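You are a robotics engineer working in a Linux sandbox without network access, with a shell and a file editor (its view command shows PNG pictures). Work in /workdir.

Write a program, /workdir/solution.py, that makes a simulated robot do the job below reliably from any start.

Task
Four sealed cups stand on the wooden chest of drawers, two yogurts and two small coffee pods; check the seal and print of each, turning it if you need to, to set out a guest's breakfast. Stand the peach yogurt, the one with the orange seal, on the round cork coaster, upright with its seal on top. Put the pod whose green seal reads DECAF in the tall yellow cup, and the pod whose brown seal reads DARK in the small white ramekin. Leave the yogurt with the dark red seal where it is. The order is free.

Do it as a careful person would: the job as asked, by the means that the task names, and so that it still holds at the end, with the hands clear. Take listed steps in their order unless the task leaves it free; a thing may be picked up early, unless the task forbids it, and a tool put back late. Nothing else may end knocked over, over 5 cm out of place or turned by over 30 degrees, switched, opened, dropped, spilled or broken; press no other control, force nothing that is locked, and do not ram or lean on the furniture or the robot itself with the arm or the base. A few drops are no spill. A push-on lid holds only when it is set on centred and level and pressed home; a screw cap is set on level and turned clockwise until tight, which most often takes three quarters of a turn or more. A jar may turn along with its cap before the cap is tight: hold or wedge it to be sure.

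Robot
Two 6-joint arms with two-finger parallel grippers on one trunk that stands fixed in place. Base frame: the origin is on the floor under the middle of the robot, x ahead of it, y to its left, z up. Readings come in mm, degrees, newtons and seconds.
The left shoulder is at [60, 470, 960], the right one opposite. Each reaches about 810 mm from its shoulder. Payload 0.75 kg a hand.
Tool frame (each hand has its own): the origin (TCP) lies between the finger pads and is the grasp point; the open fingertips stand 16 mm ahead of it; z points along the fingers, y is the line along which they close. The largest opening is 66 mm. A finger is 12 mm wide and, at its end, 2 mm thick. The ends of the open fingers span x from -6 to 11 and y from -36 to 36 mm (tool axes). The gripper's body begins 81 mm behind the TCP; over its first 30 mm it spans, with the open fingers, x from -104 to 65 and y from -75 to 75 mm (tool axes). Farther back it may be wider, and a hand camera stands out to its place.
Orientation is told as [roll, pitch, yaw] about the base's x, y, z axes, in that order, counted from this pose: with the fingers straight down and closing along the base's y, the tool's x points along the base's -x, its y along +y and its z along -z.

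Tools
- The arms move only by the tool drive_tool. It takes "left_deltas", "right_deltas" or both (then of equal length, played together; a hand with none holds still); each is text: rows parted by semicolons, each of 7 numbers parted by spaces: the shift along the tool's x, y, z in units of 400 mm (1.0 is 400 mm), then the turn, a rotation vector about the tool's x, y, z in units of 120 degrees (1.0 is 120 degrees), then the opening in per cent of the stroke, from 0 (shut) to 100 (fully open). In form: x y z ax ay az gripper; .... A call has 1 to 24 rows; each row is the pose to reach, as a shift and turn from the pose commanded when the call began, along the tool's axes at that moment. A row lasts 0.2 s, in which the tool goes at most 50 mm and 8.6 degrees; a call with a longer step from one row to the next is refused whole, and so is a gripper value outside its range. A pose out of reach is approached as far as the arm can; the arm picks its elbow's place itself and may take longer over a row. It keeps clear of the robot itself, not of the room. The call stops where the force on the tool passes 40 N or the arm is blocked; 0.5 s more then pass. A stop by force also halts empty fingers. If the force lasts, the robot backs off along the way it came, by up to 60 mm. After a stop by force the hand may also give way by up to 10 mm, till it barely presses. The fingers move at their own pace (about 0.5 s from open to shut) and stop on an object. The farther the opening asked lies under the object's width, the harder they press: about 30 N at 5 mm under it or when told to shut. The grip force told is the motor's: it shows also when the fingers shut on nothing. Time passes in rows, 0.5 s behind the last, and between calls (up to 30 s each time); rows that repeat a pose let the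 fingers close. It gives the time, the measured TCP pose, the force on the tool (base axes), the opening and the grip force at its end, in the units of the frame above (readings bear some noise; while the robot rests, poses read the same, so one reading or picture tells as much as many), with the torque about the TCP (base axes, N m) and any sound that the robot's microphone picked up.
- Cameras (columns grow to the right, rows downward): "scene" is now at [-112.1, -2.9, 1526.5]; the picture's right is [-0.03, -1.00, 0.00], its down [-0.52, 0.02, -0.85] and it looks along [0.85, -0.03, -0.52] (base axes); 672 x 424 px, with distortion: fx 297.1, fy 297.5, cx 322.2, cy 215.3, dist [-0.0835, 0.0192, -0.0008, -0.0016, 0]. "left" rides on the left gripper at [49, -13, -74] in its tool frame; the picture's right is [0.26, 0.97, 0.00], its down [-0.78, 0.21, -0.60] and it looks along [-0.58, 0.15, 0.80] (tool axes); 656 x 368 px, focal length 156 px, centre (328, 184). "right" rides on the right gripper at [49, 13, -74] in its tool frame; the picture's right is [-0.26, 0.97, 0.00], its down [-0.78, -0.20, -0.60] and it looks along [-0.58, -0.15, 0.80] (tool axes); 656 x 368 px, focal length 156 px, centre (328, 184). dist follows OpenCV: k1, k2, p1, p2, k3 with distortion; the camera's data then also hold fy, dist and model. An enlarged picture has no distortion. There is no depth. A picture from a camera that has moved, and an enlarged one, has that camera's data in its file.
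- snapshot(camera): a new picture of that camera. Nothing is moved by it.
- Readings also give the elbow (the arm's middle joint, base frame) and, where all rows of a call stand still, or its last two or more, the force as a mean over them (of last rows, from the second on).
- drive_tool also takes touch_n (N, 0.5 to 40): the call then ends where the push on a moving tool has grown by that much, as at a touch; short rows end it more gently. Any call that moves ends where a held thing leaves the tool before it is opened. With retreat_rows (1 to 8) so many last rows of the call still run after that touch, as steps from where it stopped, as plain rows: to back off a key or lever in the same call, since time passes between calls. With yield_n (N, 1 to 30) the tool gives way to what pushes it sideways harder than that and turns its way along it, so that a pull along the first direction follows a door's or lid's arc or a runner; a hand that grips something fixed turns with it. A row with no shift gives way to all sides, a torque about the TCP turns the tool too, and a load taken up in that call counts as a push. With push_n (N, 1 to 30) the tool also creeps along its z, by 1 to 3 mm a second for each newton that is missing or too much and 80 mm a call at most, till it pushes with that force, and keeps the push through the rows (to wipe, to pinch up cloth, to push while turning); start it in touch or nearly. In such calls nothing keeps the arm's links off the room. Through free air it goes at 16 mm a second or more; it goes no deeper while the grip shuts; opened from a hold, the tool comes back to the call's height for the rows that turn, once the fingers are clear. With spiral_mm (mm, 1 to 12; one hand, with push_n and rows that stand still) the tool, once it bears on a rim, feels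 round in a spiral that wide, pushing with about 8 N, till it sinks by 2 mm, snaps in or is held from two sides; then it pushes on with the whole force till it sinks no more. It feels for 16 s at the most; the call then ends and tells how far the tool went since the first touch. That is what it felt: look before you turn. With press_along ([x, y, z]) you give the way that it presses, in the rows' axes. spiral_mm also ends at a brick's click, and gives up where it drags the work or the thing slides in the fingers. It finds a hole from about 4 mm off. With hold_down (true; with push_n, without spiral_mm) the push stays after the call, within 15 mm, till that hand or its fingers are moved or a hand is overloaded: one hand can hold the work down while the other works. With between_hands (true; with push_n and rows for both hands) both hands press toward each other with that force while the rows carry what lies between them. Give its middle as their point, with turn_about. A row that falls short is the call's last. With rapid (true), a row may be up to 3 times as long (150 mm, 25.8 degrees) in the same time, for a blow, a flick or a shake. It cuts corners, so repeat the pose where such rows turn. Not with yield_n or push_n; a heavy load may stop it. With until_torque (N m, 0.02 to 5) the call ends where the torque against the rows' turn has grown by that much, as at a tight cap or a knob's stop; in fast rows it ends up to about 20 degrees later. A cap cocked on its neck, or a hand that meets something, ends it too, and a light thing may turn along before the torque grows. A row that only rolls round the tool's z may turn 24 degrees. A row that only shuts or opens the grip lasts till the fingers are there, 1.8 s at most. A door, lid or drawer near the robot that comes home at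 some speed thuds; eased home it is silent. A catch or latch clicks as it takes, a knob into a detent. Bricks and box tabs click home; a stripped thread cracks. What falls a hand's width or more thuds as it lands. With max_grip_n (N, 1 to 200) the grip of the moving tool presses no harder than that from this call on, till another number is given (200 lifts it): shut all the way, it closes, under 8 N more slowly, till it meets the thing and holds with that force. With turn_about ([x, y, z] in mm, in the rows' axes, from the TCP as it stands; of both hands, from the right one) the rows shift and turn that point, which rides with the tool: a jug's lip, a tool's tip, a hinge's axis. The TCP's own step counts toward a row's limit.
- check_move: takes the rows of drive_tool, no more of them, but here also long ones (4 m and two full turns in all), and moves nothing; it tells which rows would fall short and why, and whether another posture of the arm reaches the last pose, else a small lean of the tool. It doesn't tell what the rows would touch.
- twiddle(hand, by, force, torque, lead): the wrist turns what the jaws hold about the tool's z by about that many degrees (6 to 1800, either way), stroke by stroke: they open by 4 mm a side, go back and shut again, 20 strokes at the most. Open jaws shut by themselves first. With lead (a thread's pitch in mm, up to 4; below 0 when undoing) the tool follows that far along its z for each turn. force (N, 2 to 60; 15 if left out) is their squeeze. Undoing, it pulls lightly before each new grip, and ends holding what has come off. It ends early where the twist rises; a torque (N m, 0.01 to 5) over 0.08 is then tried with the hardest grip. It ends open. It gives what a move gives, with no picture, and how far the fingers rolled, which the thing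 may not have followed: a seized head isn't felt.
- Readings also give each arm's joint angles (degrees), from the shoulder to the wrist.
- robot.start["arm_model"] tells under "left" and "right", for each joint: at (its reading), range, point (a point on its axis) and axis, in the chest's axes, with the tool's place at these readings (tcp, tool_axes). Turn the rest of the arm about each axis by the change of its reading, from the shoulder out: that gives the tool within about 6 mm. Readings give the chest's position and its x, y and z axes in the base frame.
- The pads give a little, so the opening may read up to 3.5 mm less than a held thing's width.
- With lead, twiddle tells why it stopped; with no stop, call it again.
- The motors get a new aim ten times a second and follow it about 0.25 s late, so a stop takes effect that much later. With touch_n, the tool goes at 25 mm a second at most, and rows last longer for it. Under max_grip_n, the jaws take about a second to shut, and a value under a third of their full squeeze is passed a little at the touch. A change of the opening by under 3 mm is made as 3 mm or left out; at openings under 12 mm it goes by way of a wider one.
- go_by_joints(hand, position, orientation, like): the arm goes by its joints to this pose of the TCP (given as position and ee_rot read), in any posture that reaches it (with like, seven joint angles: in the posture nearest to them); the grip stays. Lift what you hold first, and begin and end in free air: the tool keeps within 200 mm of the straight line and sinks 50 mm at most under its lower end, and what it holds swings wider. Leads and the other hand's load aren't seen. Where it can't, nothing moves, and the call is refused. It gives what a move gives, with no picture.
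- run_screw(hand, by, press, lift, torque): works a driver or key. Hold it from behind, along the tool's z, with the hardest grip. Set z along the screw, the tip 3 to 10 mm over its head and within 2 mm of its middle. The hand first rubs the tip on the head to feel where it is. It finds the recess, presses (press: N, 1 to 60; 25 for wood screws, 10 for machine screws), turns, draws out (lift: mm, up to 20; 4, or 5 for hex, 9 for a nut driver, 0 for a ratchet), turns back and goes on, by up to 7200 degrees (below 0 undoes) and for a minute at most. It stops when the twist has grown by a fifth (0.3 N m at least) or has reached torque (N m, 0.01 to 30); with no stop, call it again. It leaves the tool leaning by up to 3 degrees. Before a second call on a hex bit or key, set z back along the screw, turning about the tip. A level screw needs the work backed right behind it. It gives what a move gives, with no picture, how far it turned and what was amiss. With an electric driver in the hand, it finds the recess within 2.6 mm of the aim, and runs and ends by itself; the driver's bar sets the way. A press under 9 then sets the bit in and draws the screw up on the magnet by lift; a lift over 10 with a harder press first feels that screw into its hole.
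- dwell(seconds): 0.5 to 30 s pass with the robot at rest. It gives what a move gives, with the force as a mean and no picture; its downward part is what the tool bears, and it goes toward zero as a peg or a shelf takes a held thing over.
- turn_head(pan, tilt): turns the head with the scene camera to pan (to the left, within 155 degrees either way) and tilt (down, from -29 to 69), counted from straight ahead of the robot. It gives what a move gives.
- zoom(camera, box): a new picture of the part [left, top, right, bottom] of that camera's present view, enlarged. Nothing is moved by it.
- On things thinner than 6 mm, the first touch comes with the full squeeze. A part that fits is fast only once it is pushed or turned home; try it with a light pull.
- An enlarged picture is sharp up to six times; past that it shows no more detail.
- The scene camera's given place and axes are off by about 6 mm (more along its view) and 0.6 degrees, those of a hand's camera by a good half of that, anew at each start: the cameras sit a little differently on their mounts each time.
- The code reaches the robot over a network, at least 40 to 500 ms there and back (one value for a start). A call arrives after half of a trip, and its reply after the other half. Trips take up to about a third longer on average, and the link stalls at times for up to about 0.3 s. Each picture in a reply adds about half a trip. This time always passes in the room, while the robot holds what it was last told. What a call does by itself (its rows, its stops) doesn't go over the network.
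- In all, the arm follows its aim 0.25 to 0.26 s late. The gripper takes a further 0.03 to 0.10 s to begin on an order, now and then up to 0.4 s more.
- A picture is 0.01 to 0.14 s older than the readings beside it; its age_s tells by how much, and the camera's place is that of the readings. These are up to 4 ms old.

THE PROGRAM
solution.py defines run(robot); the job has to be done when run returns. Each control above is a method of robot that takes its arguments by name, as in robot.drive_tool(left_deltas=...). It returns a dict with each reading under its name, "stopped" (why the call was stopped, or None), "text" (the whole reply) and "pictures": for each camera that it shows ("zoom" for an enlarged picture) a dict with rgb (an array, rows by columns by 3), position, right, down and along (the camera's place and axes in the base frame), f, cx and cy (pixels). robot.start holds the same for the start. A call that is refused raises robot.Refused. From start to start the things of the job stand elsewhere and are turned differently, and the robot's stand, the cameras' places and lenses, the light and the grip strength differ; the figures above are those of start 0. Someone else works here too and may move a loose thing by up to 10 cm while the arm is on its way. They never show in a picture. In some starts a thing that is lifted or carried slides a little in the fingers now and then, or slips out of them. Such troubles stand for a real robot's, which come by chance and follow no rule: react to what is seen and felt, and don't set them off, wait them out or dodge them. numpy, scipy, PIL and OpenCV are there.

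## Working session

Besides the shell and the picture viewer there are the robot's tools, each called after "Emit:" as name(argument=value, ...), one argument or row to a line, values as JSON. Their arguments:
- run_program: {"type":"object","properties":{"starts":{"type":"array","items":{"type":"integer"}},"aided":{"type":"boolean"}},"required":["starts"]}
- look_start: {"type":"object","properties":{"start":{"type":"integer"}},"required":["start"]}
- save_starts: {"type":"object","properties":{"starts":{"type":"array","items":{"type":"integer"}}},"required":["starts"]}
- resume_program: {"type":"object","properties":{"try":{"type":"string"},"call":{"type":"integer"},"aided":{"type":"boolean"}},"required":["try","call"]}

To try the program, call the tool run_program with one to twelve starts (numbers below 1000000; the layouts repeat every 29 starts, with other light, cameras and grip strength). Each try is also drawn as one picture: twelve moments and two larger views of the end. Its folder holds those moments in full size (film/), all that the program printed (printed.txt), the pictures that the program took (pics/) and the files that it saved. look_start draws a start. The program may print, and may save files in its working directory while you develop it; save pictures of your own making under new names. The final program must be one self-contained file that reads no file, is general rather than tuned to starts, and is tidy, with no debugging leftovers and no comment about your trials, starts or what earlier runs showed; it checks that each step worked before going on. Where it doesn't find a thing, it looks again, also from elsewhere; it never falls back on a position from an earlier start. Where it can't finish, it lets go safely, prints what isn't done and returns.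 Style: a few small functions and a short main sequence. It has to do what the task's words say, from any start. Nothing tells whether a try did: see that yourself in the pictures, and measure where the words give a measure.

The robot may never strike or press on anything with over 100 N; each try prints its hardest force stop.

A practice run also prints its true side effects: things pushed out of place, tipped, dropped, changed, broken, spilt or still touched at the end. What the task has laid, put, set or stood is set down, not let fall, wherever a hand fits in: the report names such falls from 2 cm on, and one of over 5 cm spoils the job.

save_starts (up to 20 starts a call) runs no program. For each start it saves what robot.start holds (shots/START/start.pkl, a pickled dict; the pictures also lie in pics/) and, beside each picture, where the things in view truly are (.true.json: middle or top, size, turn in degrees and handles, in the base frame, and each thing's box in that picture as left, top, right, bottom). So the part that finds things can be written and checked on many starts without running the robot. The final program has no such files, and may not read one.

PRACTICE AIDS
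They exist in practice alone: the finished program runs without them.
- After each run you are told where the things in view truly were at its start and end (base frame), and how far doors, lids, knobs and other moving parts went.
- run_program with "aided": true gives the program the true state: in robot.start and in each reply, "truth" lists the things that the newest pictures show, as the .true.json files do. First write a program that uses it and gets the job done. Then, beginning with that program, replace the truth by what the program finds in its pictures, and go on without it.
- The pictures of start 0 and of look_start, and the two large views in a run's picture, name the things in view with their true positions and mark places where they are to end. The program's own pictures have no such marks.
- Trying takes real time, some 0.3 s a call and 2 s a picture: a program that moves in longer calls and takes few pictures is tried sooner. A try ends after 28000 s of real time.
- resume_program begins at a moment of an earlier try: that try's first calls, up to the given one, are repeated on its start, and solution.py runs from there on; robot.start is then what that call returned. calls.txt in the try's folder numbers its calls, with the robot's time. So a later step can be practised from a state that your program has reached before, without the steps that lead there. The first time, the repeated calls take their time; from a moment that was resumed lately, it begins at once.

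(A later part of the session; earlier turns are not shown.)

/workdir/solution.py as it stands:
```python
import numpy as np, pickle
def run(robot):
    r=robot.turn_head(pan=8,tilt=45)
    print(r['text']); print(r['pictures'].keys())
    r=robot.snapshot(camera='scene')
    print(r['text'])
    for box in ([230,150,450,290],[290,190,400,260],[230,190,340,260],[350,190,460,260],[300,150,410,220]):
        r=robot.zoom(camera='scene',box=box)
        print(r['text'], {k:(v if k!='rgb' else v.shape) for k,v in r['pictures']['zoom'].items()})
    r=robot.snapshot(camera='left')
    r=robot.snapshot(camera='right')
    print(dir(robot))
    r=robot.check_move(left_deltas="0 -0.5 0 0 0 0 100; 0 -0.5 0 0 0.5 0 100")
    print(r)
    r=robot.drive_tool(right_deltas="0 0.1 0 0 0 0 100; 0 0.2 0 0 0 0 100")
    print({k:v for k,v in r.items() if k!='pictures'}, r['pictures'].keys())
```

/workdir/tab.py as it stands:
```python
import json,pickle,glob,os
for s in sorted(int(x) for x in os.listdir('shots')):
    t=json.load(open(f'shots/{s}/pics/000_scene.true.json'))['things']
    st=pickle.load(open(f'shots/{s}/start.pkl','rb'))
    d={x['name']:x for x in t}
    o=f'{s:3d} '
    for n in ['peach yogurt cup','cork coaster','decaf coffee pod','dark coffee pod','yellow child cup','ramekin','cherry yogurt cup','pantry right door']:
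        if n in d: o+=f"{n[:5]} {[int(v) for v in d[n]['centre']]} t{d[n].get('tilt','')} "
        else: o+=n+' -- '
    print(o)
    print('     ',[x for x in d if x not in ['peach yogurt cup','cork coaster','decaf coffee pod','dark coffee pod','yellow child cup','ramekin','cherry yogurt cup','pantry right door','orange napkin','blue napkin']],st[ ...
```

```bash
cd /workdir; python3 tab.py | tail -40 | cut -c1-330; ls -R runs/004_start0; head -c 3500 runs/004_start0/printed.txt; grep -n "dir\|check\|\['" runs/004_start0/printed.txt | cut -c1-900; cat runs/004_start0/calls.txt
```

```text
 20 peach [360, 80, 1033] t0 cork  [373, 180, 1004] t1 decaf [352, 282, 1021] t0 dark  [352, -160, 1021] t0 yello [522, 75, 1043] t1 ramek [379, -24, 1021] t1 cherr [500, -100, 1033] t0 pantr [305, 766, 1044] t 
      [] [293.0, 411.4, 1158.5] [300.6, -469.5, 1158.3] [-3.5, 34.5] [-114.    -5.6 1521.3] 369.6 155.7 [0.0, -0.1, 960.1]
 21 peach [360, 80, 1033] t0 cork  [359, 196, 1004] t1 decaf [345, 305, 1021] t0 dark  [347, -178, 1021] t0 yello [520, 76, 1043] t1 ramek [370, -63, 1021] t1 cherr [500, -100, 1033] t0 pantr [305, 766, 1044] t 
      [] [293.1, 411.1, 1158.5] [300.4, -470.3, 1158.3] [6.0, 34.8] [-114.6    9.7 1520.7] 355.8 155.7 [-0.0, 0.2, 960.0]
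 22 peach [360, 80, 1033] t0 cork  [373, 180, 1004] t1 decaf [349, 308, 1021] t0 dark  [358, -158, 1021] t0 yello [513, 87, 1043] t2 ramek [370, -60, 1021] t1 cherr [500, -100, 1033] t0 pantr [305, 766, 1044] t 
      [] [293.0, 411.3, 1157.9] [300.7, -470.3, 1158.5] [7.1, 42.6] [-120.2   10.8 1508.5] 381.6 155.7 [-0.1, -0.1, 960.1]
 23 peach [379, 52, 1033] t1 cork  [355, 161, 1003] t1 decaf [340, 270, 1021] t0 dark  [353, -206, 1021] t0 yello [546, -5, 1043] t1 ramek [370, -70, 1021] t1 cherr [500, -150, 1033] t0 pantr [305, 716, 1044] t 
      [] [387.3, 386.9, 1157.6] [300.5, -469.9, 1158.6] [15.7, 41.9] [-122.2   23.9 1509.6] 310.6 155.7 [-0.1, 0.0, 959.9]
 24 peach [360, 80, 1033] t0 cork  [373, 180, 1004] t1 decaf [347, 379, 1021] t0 dark  [360, -110, 1021] t0 yello [598, 55, 1043] t0 ramek [370, -20, 1021] t1 cherr [500, -100, 1033] t0 pantr [305, 766, 1044] t 
      [] [292.7, 410.8, 1158.7] [300.4, -469.4, 1158.2] [5.8, 32.9] [-113.4    9.4 1523.9] 374.9 155.7 [-0.0, 0.1, 959.8]
 25 peach [360, 80, 1033] t0 cork  [373, 180, 1004] t1 decaf [343, 336, 1021] t0 dark  [353, -116, 1021] t0 yello [588, 26, 1043] t1 ramek [370, -20, 1021] t1 cherr [500, -100, 1033] t0 pantr [305, 766, 1044] t 
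      [] [292.7, 411.3, 1158.6] [300.3, -470.2, 1158.4] [3.7, 35.4] [-114.5    6.  1519.9] 347.9 155.7 [0.1, 0.0, 959.9]
 26 peach [410, 78, 1033] t1 cork  [373, 180, 1004] t1 decaf [347, 299, 1021] t0 dark  [340, -185, 1021] t0 yello [583, 43, 1043] t1 ramek [388, -56, 1021] t1 cherr [500, -100, 1033] t0 pantr [305, 766, 1044] t 
      [] [293.2, 410.7, 1158.4] [300.5, -469.6, 1158.3] [15.7, 40.8] [-121.5   24.  1511.2] 362.1 155.7 [-0.1, -0.1, 960.0]
 27 peach [360, 80, 1033] t0 cork  [373, 180, 1004] t1 decaf [338, 322, 1021] t0 dark  [356, -145, 1021] t0 yello [510, 62, 1043] t0 ramek [363, -36, 1021] t1 cherr [500, -100, 1033] t0 pantr [305, 766, 1044] t 
      [] [293.5, 410.5, 1158.4] [300.9, -469.8, 1158.2] [13.7, 44.6] [-123.7   20.4 1505.5] 341.9 155.7 [-0.0, -0.0, 960.0]
 28 peach [360, 80, 1033] t0 cork  [358, 202, 1003] t1 decaf [341, 304, 1021] t0 dark  [353, -187, 1021] t0 yello [563, 69, 1043] t1 ramek [378, -39, 1021] t1 cherr [500, -100, 1033] t0 pantr [305, 766, 1044] t 
      [] [293.2, 411.0, 1158.4] [300.3, -470.0, 1158.5] [15.6, 39.5] [-120.4   24.1 1513.3] 325.6 155.7 [0.2, 0.1, 959.9]
 29 peach [360, 30, 1033] t0 cork  [373, 130, 1004] t1 decaf [351, 253, 1021] t0 dark  [346, -187, 1021] t0 yello [484, 24, 1043] t1 ramek [370, -70, 1021] t1 cherr [500, -150, 1033] t0 pantr [305, 716, 1044] t 
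      [] [387.0, 387.0, 1156.6] [300.4, -469.7, 1158.5] [-0.2, 47.6] [-1.2390e+02 -4.0000e-01  1.5011e+03] 354.2 155.7 [0.1, -0.0, 959.9]
 30 peach [360, 130, 1033] t0 cork  [373, 230, 1004] t1 decaf [340, 414, 1021] t0 dark  [347, -119, 1021] t0 yello [507, 86, 1043] t1 ramek [370, 30, 1021] t1 cherry yogurt cup -- pantr [305, 816, 1044] t 
      [] [300.3, 469.3, 1158.2] [300.3, -470.0, 1158.4] [13.9, 40.4] [-120.5   21.5 1511.9] 330.8 155.7 [0.0, -0.0, 960.0]
 31 peach [375, 90, 1033] t1 cork  [364, 211, 1004] t1 decaf [357, 313, 1021] t0 dark  [347, -191, 1021] t0 yello [505, 74, 1043] t1 ramek [362, -53, 1020] t0 cherr [500, -100, 1033] t0 pantr [305, 766, 1044] t 
      [] [293.4, 411.2, 1158.6] [300.5, -470.1, 1158.1] [-0.4, 42.0] [-1.1900e+02 -6.0000e-01  1.5095e+03] 332.7 155.7 [-0.1, -0.0, 960.0]
 44 peach [360, 180, 1033] t0 cork  [373, 280, 1004] t1 decaf [355, 398, 1021] t0 dark  [352, -113, 1021] t0 yello [480, 141, 1043] t1 ramek [362, 78, 1021] t1 cherry yogurt cup -- pantr [305, 866, 1044] t 
      ['linen chest top drawer'] [300.2, 469.5, 1158.1] [300.5, -469.6, 1158.7] [10.5, 32.0] [-114.    17.3 1525.4] 373.9 155.7 [0.0, -0.1, 960.0]
 47 peach [360, -20, 1033] t0 cork  [373, 80, 1004] t1 decaf [341, 188, 1021] t0 dark  [341, -206, 1021] t0 yello [510, -54, 1043] t1 ramek [370, -120, 1021] t1 cherr [500, -200, 1033] t0 pantr [305, 666, 1044] t 
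      [] [228.8, 644.2, 1150.8] [300.5, -470.1, 1158.1] [5.7, 42.8] [-120.1    8.6 1508.3] 328.7 155.7 [-0.0, 0.0, 960.0]
 58 peach [360, 30, 1033] t0 cork  [373, 130, 1004] t1 decaf [351, 253, 1021] t0 dark  [346, -187, 1021] t0 yello [484, 24, 1043] t1 ramek [370, -70, 1021] t1 cherr [500, -150, 1033] t0 pantr [305, 716, 1044] t 
      [] [387.1, 387.2, 1156.7] [300.3, -469.8, 1158.6] [-2.8, 41.9] [-119.1   -4.4 1509.6] 335.5 155.7 [-0.2, -0.1, 960.1]
 59 peach [360, 130, 1033] t0 cork  [373, 230, 1004] t1 decaf [340, 414, 1021] t0 dark  [347, -119, 1021] t0 yello [507, 86, 1043] t1 ramek [370, 30, 1021] t1 cherry yogurt cup -- pantr [305, 816, 1044] t 
      [] [300.7, 469.4, 1158.5] [300.3, -469.9, 1158.4] [26.5, 35.1] [-123.9   41.4 1520.4] 294.6 155.7 [-0.0, -0.1, 960.1]
 76 peach [360, -20, 1033] t0 cork  [373, 80, 1004] t1 decaf [341, 188, 1021] t0 dark  [341, -206, 1021] t0 yello [510, -54, 1043] t1 ramek [370, -120, 1021] t1 cherr [500, -200, 1033] t0 pantr [305, 666, 1044] t 
      [] [228.7, 644.1, 1150.7] [300.4, -470.0, 1158.3] [0.1, 32.1] [-1.1250e+02  1.0000e-01  1.5253e+03] 308.0 155.7 [-0.0, 0.1, 960.0]
100 peach [360, 80, 1033] t0 cork  [375, 236, 1004] t1 decaf [347, 336, 1021] t0 dark  [342, -107, 1021] t0 yello [518, 87, 1043] t2 ramek [370, -20, 1021] t1 cherr [500, -100, 1033] t0 pantr [305, 766, 1044] t 
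      [] [293.1, 410.9, 1158.3] [300.4, -470.4, 1158.1] [23.6, 47.2] [-130.5   33.5 1501.7] 350.6 155.7 [-0.0, -0.1, 960.1]
101 peach [360, 80, 1033] t0 cork  [373, 180, 1004] t1 decaf [355, 260, 1021] t0 dark  [342, -108, 1021] t0 yello [520, 53, 1043] t0 ramek [370, -20, 1021] t1 cherr [500, -100, 1033] t0 pantr [305, 766, 1044] t 
      [] [292.7, 411.1, 1158.6] [300.7, -470.4, 1158.1] [-6.4, 48.7] [-125.4   -9.1 1499.5] 324.6 155.7 [-0.0, -0.0, 960.1]
102 peach [360, 180, 1033] t0 cork  [373, 280, 1004] t1 decaf [355, 398, 1021] t0 dark  [352, -113, 1021] t0 yello [480, 141, 1043] t1 ramek [362, 78, 1021] t1 cherry yogurt cup -- pantr [305, 866, 1044] t 
      ['linen chest top drawer'] [300.3, 469.7, 1158.2] [300.5, -469.5, 1158.6] [13.7, 48.7] [-127.3   19.4 1499.4] 354.5 155.7 [-0.0, -0.1, 960.1]
runs/004_start0:
calls.txt
film
film.png
pics
printed.txt
solution.py

runs/004_start0/film:
00_0s.png
01_0s.png
02_0s.png
03_1s.png
04_1s.png
05_1s.png
06_1s.png
07_1s.png
08_1s.png
09_4s.png
10_4s.png
11_4s.png

runs/004_start0/pics:
000_left.json
000_left.png
000_right.json
000_right.png
000_scene.json
000_scene.png
002_scene.json
002_scene.png
003_zoom.json
003_zoom.png
004_zoom.json
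004_zoom.png
005_zoom.json
005_zoom.png
006_zoom.json
006_zoom.png
007_zoom.json
007_zoom.png
008_left.json
008_left.png
009_right.json
009_right.png
time: 1.2
left_position: [387.2, 387.8, 1156.7]
left_ee_rot: [0.3, 0.7, 0.0]
left_force: [-0.1, 0.5, -0.5]
left_moment: [-0.07, 0.07, -0.04]
left_finger_gap: 66.0
left_gripper_force: 0.0
left_joint angles: [14.2, -0.8, 0.0, 72.2, -0.2, 109.4, 14.1]
left_elbow: [114.0, 455.8, 1261.0]
right_position: [300.4, -469.9, 1158.7]
right_ee_rot: [0.1, 0.3, 0.0]
right_force: [-0.1, -0.1, -1.9]
right_moment: [0.02, -0.22, 0.03]
right_finger_gap: 66.0
right_gripper_force: 0.2
right_joint angles: [0.0, -19.3, 0.0, 90.7, 0.1, 108.9, -0.1]
right_elbow: [16.9, -470.0, 1263.0]
chest position: [-0.0, 0.1, 960.0]
chest axes: [[1.0, 0.0, 0.0], [0.0, 1.0, 0.0], [0.0, 0.0, 1.0]]
head pan, tilt: [7.9, 44.9]
dict_keys([])
taken
2.96 times; it has an f, cx and cy of its own {'position': array([-122.2,   11.8, 1505. ]), 'right': array([ 0.1384, -0.9904,  0.    ]), 'down': array([-0.6992, -0.0977, -0.7082]), 'along': array([ 0.7014,  0.098 , -0.706 ]), 'f': 878.4, 'cx': 280.4, 'cy': 196.5, 'age_s': 0.032, 'rgb': (422, 672, 3)}
6.00 times; it has an f, cx and cy of its own {'position': array([-122.2,   11.8, 1505. ]), 'right': array([ 0.1384, -0.9904,  0.    ]), 'down': array([-0.6992, -0.0977, -0.7082]), 'along': array([ 0.7014,  0.098 , -0.706 ]), 'f': 1782.2, 'cx': 197.3, 'cy': 152.2, 'age_s': 0.049, 'rgb': (422, 672, 3)}
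5.99 times; it has an f, cx and cy of its own {'position': array([-122.2,   11.8, 1505. ]), 'right': array([ 0.1384, -0.9904,  0.    ]), 'down': array([-0.6992, -0.0977, -0.7082]), 'along': array([ 0.7014,  0.098 , -0.706 ]), 'f': 1779.9, 'cx': 561.0, 'cy': 152.1, 'age_s': 0.032, 'rgb': (422, 672, 3)}
5.92 times; it has an f, cx and cy of its own {'position': array([-122.2,   11.8, 1505. ]), 'right': array([ 0.1384, -0.9904,  0.    ]), 'down': array([-0.6992, -0.0977, -0.7082]), 'along': array([ 0.7014,  0.098 , -0.706 ]), 'f': 1759.0, 'cx': -163.6, 'cy': 151.9, 'age_s': 0.049, 'rgb': (422, 672, 3)}
5.98 times; it has an f, cx and cy of its own {'position': array([-122.2,   11.8, 1505. ]), 'right': array([ 0.1384, -0.9904,  0.    ]), 'down': array([-0.6992, -0.0977, -0.7082]), 'along': array([ 0.7014,  0.098 , -0.706 ]), 'f': 1775.2, 'cx': 136.6, 'cy': 394.0, 'age_s': 0.049, 'rgb': (422, 672, 3)}
['Refused', '__class__', '__delattr__', '__dict__', '__dir__', '__doc__', '__eq__', '__firstlineno__', '__format__', '__ge__', '__getattr__', '__getattribute__', '__getstate__', '__gt__', '__hash__', '__init__', '__init_subclass__', '__le__', '__lt__', '__module__', '__ne__', '__new__', '__reduce__', '__reduce_ex__', '__repr__', '__setattr__', '__sizeof__', '__static_attributes__', '__str__', '__subclasshook__', '__weakref__', '_answer', '_n', 'start']
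{'stopped': None, 'text': 'left hand would fall short: row 2 (row 2: joint 5 at its end (1 is at the shoulder); short by 2.0 mm and 54.0 degrees; no clear posture reaches the last pose from here)', 'left hand would fall short': 'row 2 (row 2: joint 5 at its end (1 is at the shoulder); short by 2.0 mm and 54.0 degrees; no clear posture reaches the last pose from here)', 'truth': [{'name': 'peach yogurt cup', 'centre': [360.0, 30.0, 1033.0], 'size': [78.0, 78.0, 66.0], 'yaw': 90.0, 'tilt': 0, 'foot_top_z': [1000.0, 1065.0]}, {'name': 'cork coaster', 'centre': [373.0, 130.0, 1004.0], 'size': [96.0, 96.0, 6.0], 'yaw': 90.0, 'tilt': 1, 'foot_top_z': [1000.0, 1007.0]}, {'name': 'decaf coffee pod', 'centre': [351.0, 253.0, 1021.0], 'size': [45.0, 45.0, 42.0], 'yaw': 157.0, 'tilt': 0, 'foot_top_z': [1000.0, 104228:['Refused', '__class__', '__delattr__', '__dict__', '__dir__', '__doc__', '__eq__', '__firstlineno__', '__format__', '__ge__', '__getattr__', '__getattribute__', '__getstate__', '__gt__', '__hash__', '__init__', '__init_subclass__', '__le__', '__lt__', '__module__', '__ne__', '__new__', '__reduce__', '__reduce_ex__', '__repr__', '__setattr__', '__sizeof__', '__static_attributes__', '__str__', '__subclasshook__', '__weakref__', '_answer', '_n', 'start']
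1 1.2 s turn_head
2 1.4 s snapshot
3 1.5 s zoom
4 1.7 s zoom
5 1.8 s zoom
6 2.0 s zoom
7 2.2 s zoom
8 2.3 s snapshot
9 2.5 s snapshot
10 2.6 s check_move
11 3.6 s drive_tool
```

View /workdir/runs/004_start0/film.png

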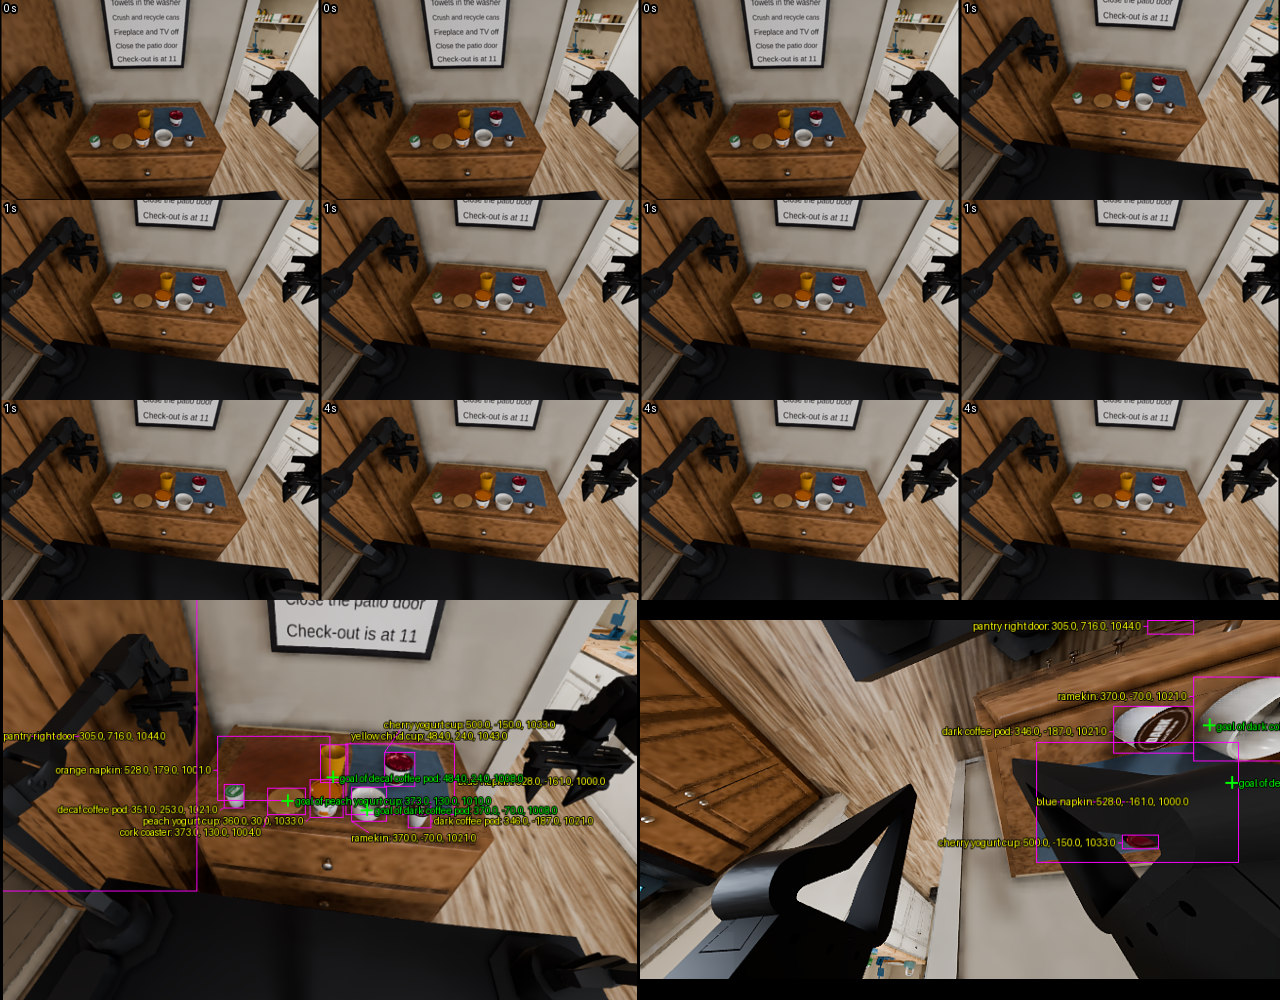

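```bash
cd /workdir; python3 -c "
from PIL import Image
W=Image.new('RGB',(2*672,2*422))
for i,s in enumerate([3,4,5,6]):
    im=Image.open(f'runs/004_start0/pics/00{s}_zoom.png')
    W.paste(im,((i%2)*672,(i//2)*422))
W.save('m.png')"
```

```text
(no output)
```

View /workdir/m.png

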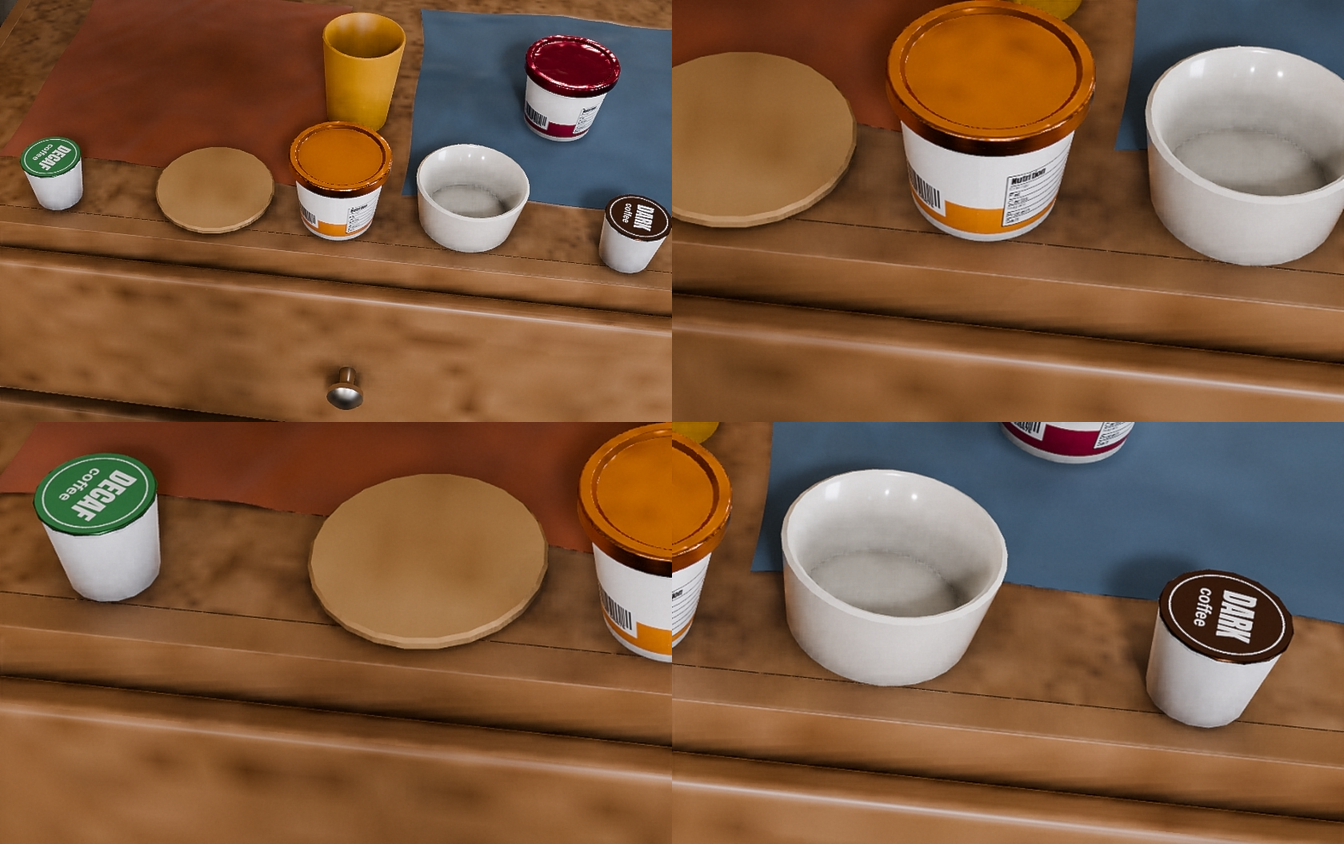

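```bash
mkdir -p /workdir/dev; cd /workdir; cat > dev/lib.py <<'E'
import numpy as np, pickle, cv2, time
from scipy.spatial.transform import Rotation as Rot
R0=np.diag([-1.,1.,-1.])
SH={'left':np.array([60.,470,960]),'right':np.array([60.,-470,960])}
LOG=[]
def rot_of(e): return Rot.from_euler('xyz',e,degrees=True).as_matrix()@R0
def aim(tilt,yaw,roll=0): return rot_of([0,-tilt,yaw])@Rot.from_euler('z',roll,degrees=True).as_matrix()
def radial(hand,p): d=np.asarray(p)[:2]-SH[hand][:2]; return np.degrees(np.arctan2(d[1],d[0]))
def truth(r,name): return np.array([t for t in r['truth'] if t['name'].startswith(name)][0]['centre'])
class Arm:
    def __init__(s,robot,hand):
        s.robot=robot; s.hand=hand; s.grip=100; s.take(robot.start); s.cp=s.p.copy(); s.cR=s.R.copy()
    def take(s,r):
        s.r=r; h=s.hand
        s.p=np.array(r[h+'_position']); s.R=rot_of(r[h+'_ee_rot']); s.gap=r[h+'_finger_gap']; s.F=np.array(r[h+'_force'])
    def show(s,tag=''):
        r=s.r;h=s.hand
        print(tag,'t',r['time'],'p',s.p,'cmd-p',np.round(s.cp-s.p,1),'e',r[h+'_ee_rot'],'dR',np.round(Rot.from_matrix(s.cR@s.R.T).as_rotvec(degrees=True),1),'F',s.F,'gap',s.gap,r[h+'_gripper_force'],'q',r[h+'_joint angles'],r['stopped'] or '', [l for l in r['text'].split('\n') if ':' not in l or 'sound' in l])
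    def go(s,p=None,R=None,grip=None,step=30,turn=7,hold=0,**kw):
        p=s.cp if p is None else np.asarray(p,float); R=s.cR if R is None else R
        if grip is not None: s.grip=grip
        d=s.cR.T@(p-s.cp); w=Rot.from_matrix(s.cR.T@R).as_rotvec(degrees=True)
        n=max(1,int(np.ceil(max(np.linalg.norm(d)/step,np.linalg.norm(w)/turn))))
        if n+hold>24:
            f=0.5
            s.go(s.cp+f*(p-s.cp),s.cR@Rot.from_rotvec(w*f,degrees=True).as_matrix(),step=step,turn=turn,**kw)
            if s.r['stopped']: return s.r
            return s.go(p,R,step=step,turn=turn,hold=hold,**kw)
        fs=[(i+1)/n for i in range(n)]+[1]*hold
        rows=';'.join(' '.join(f'{v:.5f}' for v in [*(d*f/400),*(w*f/120),s.grip]) for f in fs)
        r=s.robot.drive_tool(**{s.hand+'_deltas':rows},**kw)
        s.take(r); s.cp=p.copy(); s.cR=R.copy()
        if r['stopped']: print('STOP',r['stopped']); s.cp=s.p.copy(); s.cR=s.R.copy()
        LOG.append(dict(kind='move',hand=s.hand,cp=s.cp.copy(),cR=s.cR.copy(),r={k:v for k,v in r.items() if k!='pictures'}))
        return r
    def settle(s,p,R=None,n=2,**kw):
        p=np.asarray(p,float)
        s.go(p+(s.cp-s.p)*[0,0,1],R,**kw)
        for i in range(n):
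            if np.linalg.norm(p-s.p)<1: break
            s.go(s.cp+p-s.p)
def shot(robot,cam,box=None,tag='',arm=None):
    r=robot.snapshot(camera=cam) if box is None else robot.zoom(camera=cam,box=[int(v) for v in box])
    pic=r['pictures'][cam if box is None else 'zoom']
    LOG.append(dict(kind='pic',cam=cam,tag=tag,pic=pic,truth=r.get('truth'),r=None if arm is None else {k:v for k,v in arm.r.items() if k!='pictures'}))
    return pic
def project(pic,P):
    P=np.atleast_2d(P)-pic['position']
    x=P@pic['right']; y=P@pic['down']; z=P@pic['along']
    x=x/z;y=y/z
    if 'dist' in pic:
        k1,k2,p1,p2,k3=pic['dist']; r2=x*x+y*y; k=1+k1*r2+k2*r2*r2+k3*r2**3
        x,y=x*k+2*p1*x*y+p2*(r2+2*x*x),y*k+p1*(r2+2*y*y)+2*p2*x*y
    return np.stack([pic['f']*x+pic['cx'],pic.get('fy',pic['f'])*y+pic['cy']],1)
def zoom_at(robot,base,P,w=112,tag='',arm=None,cam='scene'):
    u,v=project(base,P)[0]; H,W=base['rgb'].shape[:2]; h=w*H/W
    u=np.clip(u,w/2,W-w/2); v=np.clip(v,h/2,H-h/2)
    return shot(robot,cam,[u-w/2,v-h/2,u+w/2,v+h/2],tag,arm)
def save(): pickle.dump(LOG,open('log.pkl','wb'))
E
cat > dev/e1.py <<'E'
def run(robot):
    T=robot.start
    yog,cup,dec,dark,ram,coa=[truth(T,n) for n in ('peach','yellow','decaf','dark','ramekin','cork')]
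    robot.turn_head(pan=5,tilt=45)
    base=shot(robot,'scene')
    for n,p in zip('yog cup dec dark ram coa'.split(),(yog,cup,dec,dark,ram,coa)): zoom_at(robot,base,p,tag=n)
    L=Arm(robot,'left')
    L.go([300,330,1160]); L.show()
    def look(tag,z=True):
        L.show(tag); shot(robot,'left',tag=tag,arm=L)
        if z: zoom_at(robot,base,L.p,tag=tag,arm=L)
    for tilt in (0,25,50):
        L.settle(dec+[0,0,90],aim(tilt,radial('left',dec))); look(f'dec{tilt}')
    for g in (66,0,100):
        L.go(grip=g,hold=3); look(f'grip{g}')
    L.settle(yog+[-40,50,110],aim(50,radial('left',yog))); look('yog')
    L.settle(yog+[-40,50,110],aim(50,-20)); look('yog-20')
    L.settle(cup+[0,0,100],aim(50,radial('left',cup))); look('cup')
    L.settle([590,40,1140],aim(58,radial('left',[590,40]))); look('far')
    L.settle([590,40,1100],aim(52,radial('left',[590,40]))); look('far2')
    L.go([500,150,1160]); L.go([330,300,1160],aim(20,-30))
    R=Arm(robot,'right')
    for tilt,p in ((0,dark),(25,dark),(25,ram)):
        R.settle(p+[0,0,90],aim(tilt,radial('right',p))); R.show(); shot(robot,'right',tag=f'R{tilt}',arm=R); zoom_at(robot,base,R.p,tag='R',arm=R)
    save()
E
cat dev/lib.py dev/e1.py > solution.py
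```

```text
(no output)
```

Emit:
run_program(
  starts=[0],
  aided=true,
)

```text
start 0: the program ran to its end; ended at 52 s after 73 calls; force stops 0; side effects: none; picture: runs/005_start0/film.png
truly, at the start (base frame, mm): peach yogurt cup middle [360.0, 30.0, 1033.0], turned 90.0 degrees; cork coaster middle [373.0, 130.0, 1004.0], turned 90.0 degrees; decaf coffee pod middle [351.0, 253.0, 1021.0], turned 157.0 degrees; yellow child cup middle [484.0, 24.0, 1043.0], turned -51.0 degrees; dark coffee pod middle [346.0, -187.0, 1021.0], turned 165.0 degrees; ramekin middle [370.0, -70.0, 1021.0], turned 90.0 degrees; orange napkin middle [528.0, 179.0, 1001.0], its own corners [[389.0, 321.0, 1001.0], [386.0, 50.0, 1001.0], [659.0, 42.0, 1001.0], [662.0, 313.0, 1001.0]], 100% lying open; pantry right door middle [305.0, 716.0, 1044.0], turned to 0.0 degrees (shut 0.0, open 100.0); cherry yogurt cup middle [500.0, -150.0, 1033.0], turned 90.0 degrees; blue napkin middle [528.0, -161.0, 1000.0], its own corners [[389.0, -19.0, 1001.0], [386.0, -290.0, 1001.0], [659.0, -298.0, 1002.0], [662.0, -27.0, 1002.0]], 100% lying open
truly, at the end (base frame, mm): peach yogurt cup middle [360.0, 30.0, 1033.0], turned 90.0 degrees; cork coaster middle [373.0, 130.0, 1004.0], turned 90.0 degrees; decaf coffee pod middle [351.0, 253.0, 1021.0], turned 157.0 degrees; yellow child cup middle [484.0, 24.0, 1043.0], turned -51.0 degrees; dark coffee pod middle [346.0, -187.0, 1021.0], turned 165.0 degrees; ramekin middle [370.0, -70.0, 1021.0], turned 90.0 degrees; cherry yogurt cup middle [500.0, -150.0, 1033.0], turned 90.0 degrees; blue napkin middle [528.0, -161.0, 1000.0], its own corners [[389.0, -19.0, 1001.0], [386.0, -290.0, 1001.0], [659.0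, -298.0, 1002.0], [662.0, -27.0, 1002.0]], 100% lying open; linen chest top drawer middle [424.0, 10.0, 862.0], slid to 0.0 (shut 0.0, open 280.0); orange napkin middle [528.0, 179.0, 1001.0], its own corners [[389.0, 321.0, 1001.0], [386.0, 50.0, 1001.0], [659.0, 42.0, 1001.0], [662.0, 313.0, 1001.0]], 100% lying open; pantry right door middle [305.0, 716.0, 1044.0], turned to 0.0 degrees (shut 0.0, open 100.0)
truly, parts that move: pantry right door turns from 0 (shut) to 100 (open) degrees: 0 at the start, 0 to 0 on the way, 0 at the end; linen chest top drawer slides from 0 (shut) to 280 (open) mm: 0 at the start, 0 to 0 on the way, 0 at the end
110.5] cmd-p [ 0.8 -3.2  0.8] e [0.3, 0.2, -36.8] dR [-0.4  0.   0.1] F [-8.2  7.5 -7.8] gap 66.0 0.1 q [36.9, 1.9, 0.0, 78.0, -0.3, 100.3, 0.1]  []
dec25 t 10.7 p [ 351.3  254.2 1110. ] cmd-p [-2.4  1.3  5.9] e [0.4, -24.1, -36.9] dR [-0.8 -0.5  0. ] F [ 4.2 -6.3 -0.6] gap 66.0 0.0 q [36.7, -14.5, 0.0, 99.4, -0.3, 71.1, -0.1]  []
dec50 t 13.2 p [ 350.7  253.3 1110.4] cmd-p [-2.   0.4  2.7] e [0.5, -49.4, -36.8] dR [-0.6 -0.3 -0.3] F [11.4 -5.7  7.1] gap 66.0 0.0 q [37.1, -28.1, 0.0, 120.4, -1.1, 38.3, 1.0]  []
grip66 t 15.2 p [ 349.8  252.5 1110.1] cmd-p [-1.1  1.2  3. ] e [0.4, -49.4, -37.3] dR [-0.6 -0.3  0.3] F [ 7.6 -7.3  5.1] gap 43.9 0.0 q [37.0, -28.2, 0.0, 120.5, -0.2, 38.2, -0.1]  []
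grip0 t 17.1 p [ 349.7  252.6 1109.9] cmd-p [-1.   1.1  3.2] e [0.3, -49.4, -37.2] dR [-0.5 -0.4  0.3] F [ 5.  -5.8  3.4] gap 0.0 23.2 q [37.0, -28.2, 0.0, 120.6, -0.2, 38.2, -0.1]  []
grip100 t 19.2 p [ 349.6  252.7 1109.8] cmd-p [-0.9  1.   3.3] e [0.3, -49.4, -37.2] dR [-0.5 -0.4  0.3] F [ 3.8 -4.4  0.2] gap 65.8 0.1 q [36.9, -28.2, 0.0, 120.6, -0.2, 38.2, -0.1]  []
yog t 22.9 p [ 319.4   78.7 1142.8] cmd-p [ 3.7 -0.8  1.9] e [0.9, -49.7, -56.5] dR [-0.6  0.3  0.1] F [-8.   9.6 -7.5] gap 65.8 0.1 q [57.0, -8.0, 0.0, 96.8, -2.0, 41.6, 1.7]  []
yog-20 t 26.6 p [ 319.2   79.5 1143. ] cmd-p [ 2.7 -1.5  1.2] e [1.2, -50.1, -21.1] dR [-0.7  0.4  0.2] F [-3.4 13.1 -7.1] gap 65.8 0.0 q [71.3, -0.2, 0.0, 88.1, -42.5, 63.2, 60.6]  []
cup t 30.4 p [ 485.5   23.5 1143.6] cmd-p [1.4 1.7 0.5] e [0.8, -49.5, -47.0] dR [-0.7  0.  -0.1] F [-2.  1.  2.] gap 65.8 0.0 q [46.5, 22.7, 0.0, 55.8, -0.5, 51.9, -0.1]  []
far t 33.7 p [ 592.2   39.9 1140.4] cmd-p [-0.6  1.5  0.5] e [1.2, -57.6, -40.1] dR [-0.7  0.1  0. ] F [11.8 -9.3 10.2] gap 65.8 0.2 q [39.0, 36.8, 0.0, 37.2, -0.3, 48.5, -0.4]  []
far2 t 36.6 p [ 588.9   40.2 1099.8] cmd-p [ 0.4 -1.3  1.9] e [0.7, -51.5, -39.6] dR [-0.7 -0.1 -0. ] F [-24.4  20.9 -12.9] gap 65.8 0.0 q [39.2, 38.2, 0.0, 39.2, -0.4, 51.0, 0.0]  []
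 t 44.3 p [ 346.  -186.9 1111.3] cmd-p [1.3 1.9 1. ] e [-0.5, 0.0, 44.3] dR [0.4 0.4 0.4] F [-13.2 -13.4 -12.2] gap 66.0 0.0 q [44.9, 9.8, 0.0, 67.6, -0.5, 102.6, 0.5]  []
 t 47.6 p [ 345.5 -187.5 1113.2] cmd-p [-2.1 -1.9 14.1] e [-0.4, -23.1, 44.7] dR [ 1.6 -1.1  0.2] F [ 0.  -0.7 -8.7] gap 66.0 0.1 q [44.9, -6.5, 0.0, 90.4, -0.5, 73.1, 0.3]  []
 t 51.3 p [ 370.7  -68.1 1105.5] cmd-p [-0.5  0.1  2.3] e [-0.5, -24.5, 52.3] dR [0.7 0.1 0.1] F [4.8 6.1 7.9] gap 66.0 0.0 q [52.5, 13.8, 0.0, 66.6, -0.6, 75.1, 0.3]  []
```

```bash
cd /workdir; ls runs/005_start0; cat > dev/mont.py <<'E'
import sys,pickle,numpy as np,cv2
def mont(ims,cols,out,labels=None,scale=1):
    h=max(i.shape[0] for i in ims); w=max(i.shape[1] for i in ims)
    rows=(len(ims)+cols-1)//cols
    W=np.zeros((rows*h,cols*w,3),np.uint8)
    for k,i in enumerate(ims):
        y,x=k//cols*h,k%cols*w
        W[y:y+i.shape[0],x:x+i.shape[1]]=i
        if labels: cv2.putText(W,str(labels[k]),(x+5,y+20),0,0.6,(0,255,255),2)
    if scale!=1: W=cv2.resize(W,None,fx=scale,fy=scale,interpolation=cv2.INTER_AREA)
    cv2.imwrite(out,W[...,::-1])
if __name__=='__main__':
    L=[e for e in pickle.load(open(sys.argv[1]+'/log.pkl','rb')) if e['kind']=='pic']
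    sel=eval(sys.argv[2]) if len(sys.argv)>2 else range(len(L))
    cols=int(sys.argv[3]) if len(sys.argv)>3 else 3
    mont([L[i]['pic']['rgb'] for i in sel],cols,'m.png',[f"{i} {L[i]['cam']} {L[i]['tag']}" for i in sel],float(sys.argv[4]) if len(sys.argv)>4 else 1)
    print([(i,e['cam'],e['tag']) for i,e in enumerate(L)])
E
python3 dev/mont.py runs/005_start0 "range(7,19)" 3 0.9; cp m.png m1.png;  python3 dev/mont.py runs/005_start0 "range(19,35)" 4 0.7
```

```text
calls.txt
film
film.png
log.pkl
pics
printed.txt
solution.py
[(0, 'scene', ''), (1, 'scene', 'yog'), (2, 'scene', 'cup'), (3, 'scene', 'dec'), (4, 'scene', 'dark'), (5, 'scene', 'ram'), (6, 'scene', 'coa'), (7, 'left', 'dec0'), (8, 'scene', 'dec0'), (9, 'left', 'dec25'), (10, 'scene', 'dec25'), (11, 'left', 'dec50'), (12, 'scene', 'dec50'), (13, 'left', 'grip66'), (14, 'scene', 'grip66'), (15, 'left', 'grip0'), (16, 'scene', 'grip0'), (17, 'left', 'grip100'), (18, 'scene', 'grip100'), (19, 'left', 'yog'), (20, 'scene', 'yog'), (21, 'left', 'yog-20'), (22, 'scene', 'yog-20'), (23, 'left', 'cup'), (24, 'scene', 'cup'), (25, 'left', 'far'), (26, 'scene', 'far'), (27, 'left', 'far2'), (28, 'scene', 'far2'), (29, 'right', 'R0'), (30, 'scene', 'R'), (31, 'right', 'R25'), (32, 'scene', 'R'), (33, 'right', 'R25'), (34, 'scene', 'R')]
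[(0, 'scene', ''), (1, 'scene', 'yog'), (2, 'scene', 'cup'), (3, 'scene', 'dec'), (4, 'scene', 'dark'), (5, 'scene', 'ram'), (6, 'scene', 'coa'), (7, 'left', 'dec0'), (8, 'scene', 'dec0'), (9, 'left', 'dec25'), (10, 'scene', 'dec25'), (11, 'left', 'dec50'), (12, 'scene', 'dec50'), (13, 'left', 'grip66'), (14, 'scene', 'grip66'), (15, 'left', 'grip0'), (16, 'scene', 'grip0'), (17, 'left', 'grip100'), (18, 'scene', 'grip100'), (19, 'left', 'yog'), (20, 'scene', 'yog'), (21, 'left', 'yog-20'), (22, 'scene', 'yog-20'), (23, 'left', 'cup'), (24, 'scene', 'cup'), (25, 'left', 'far'), (26, 'scene', 'far'), (27, 'left', 'far2'), (28, 'scene', 'far2'), (29, 'right', 'R0'), (30, 'scene', 'R'), (31, 'right', 'R25'), (32, 'scene', 'R'), (33, 'right', 'R25'), (34, 'scene', 'R')]
```

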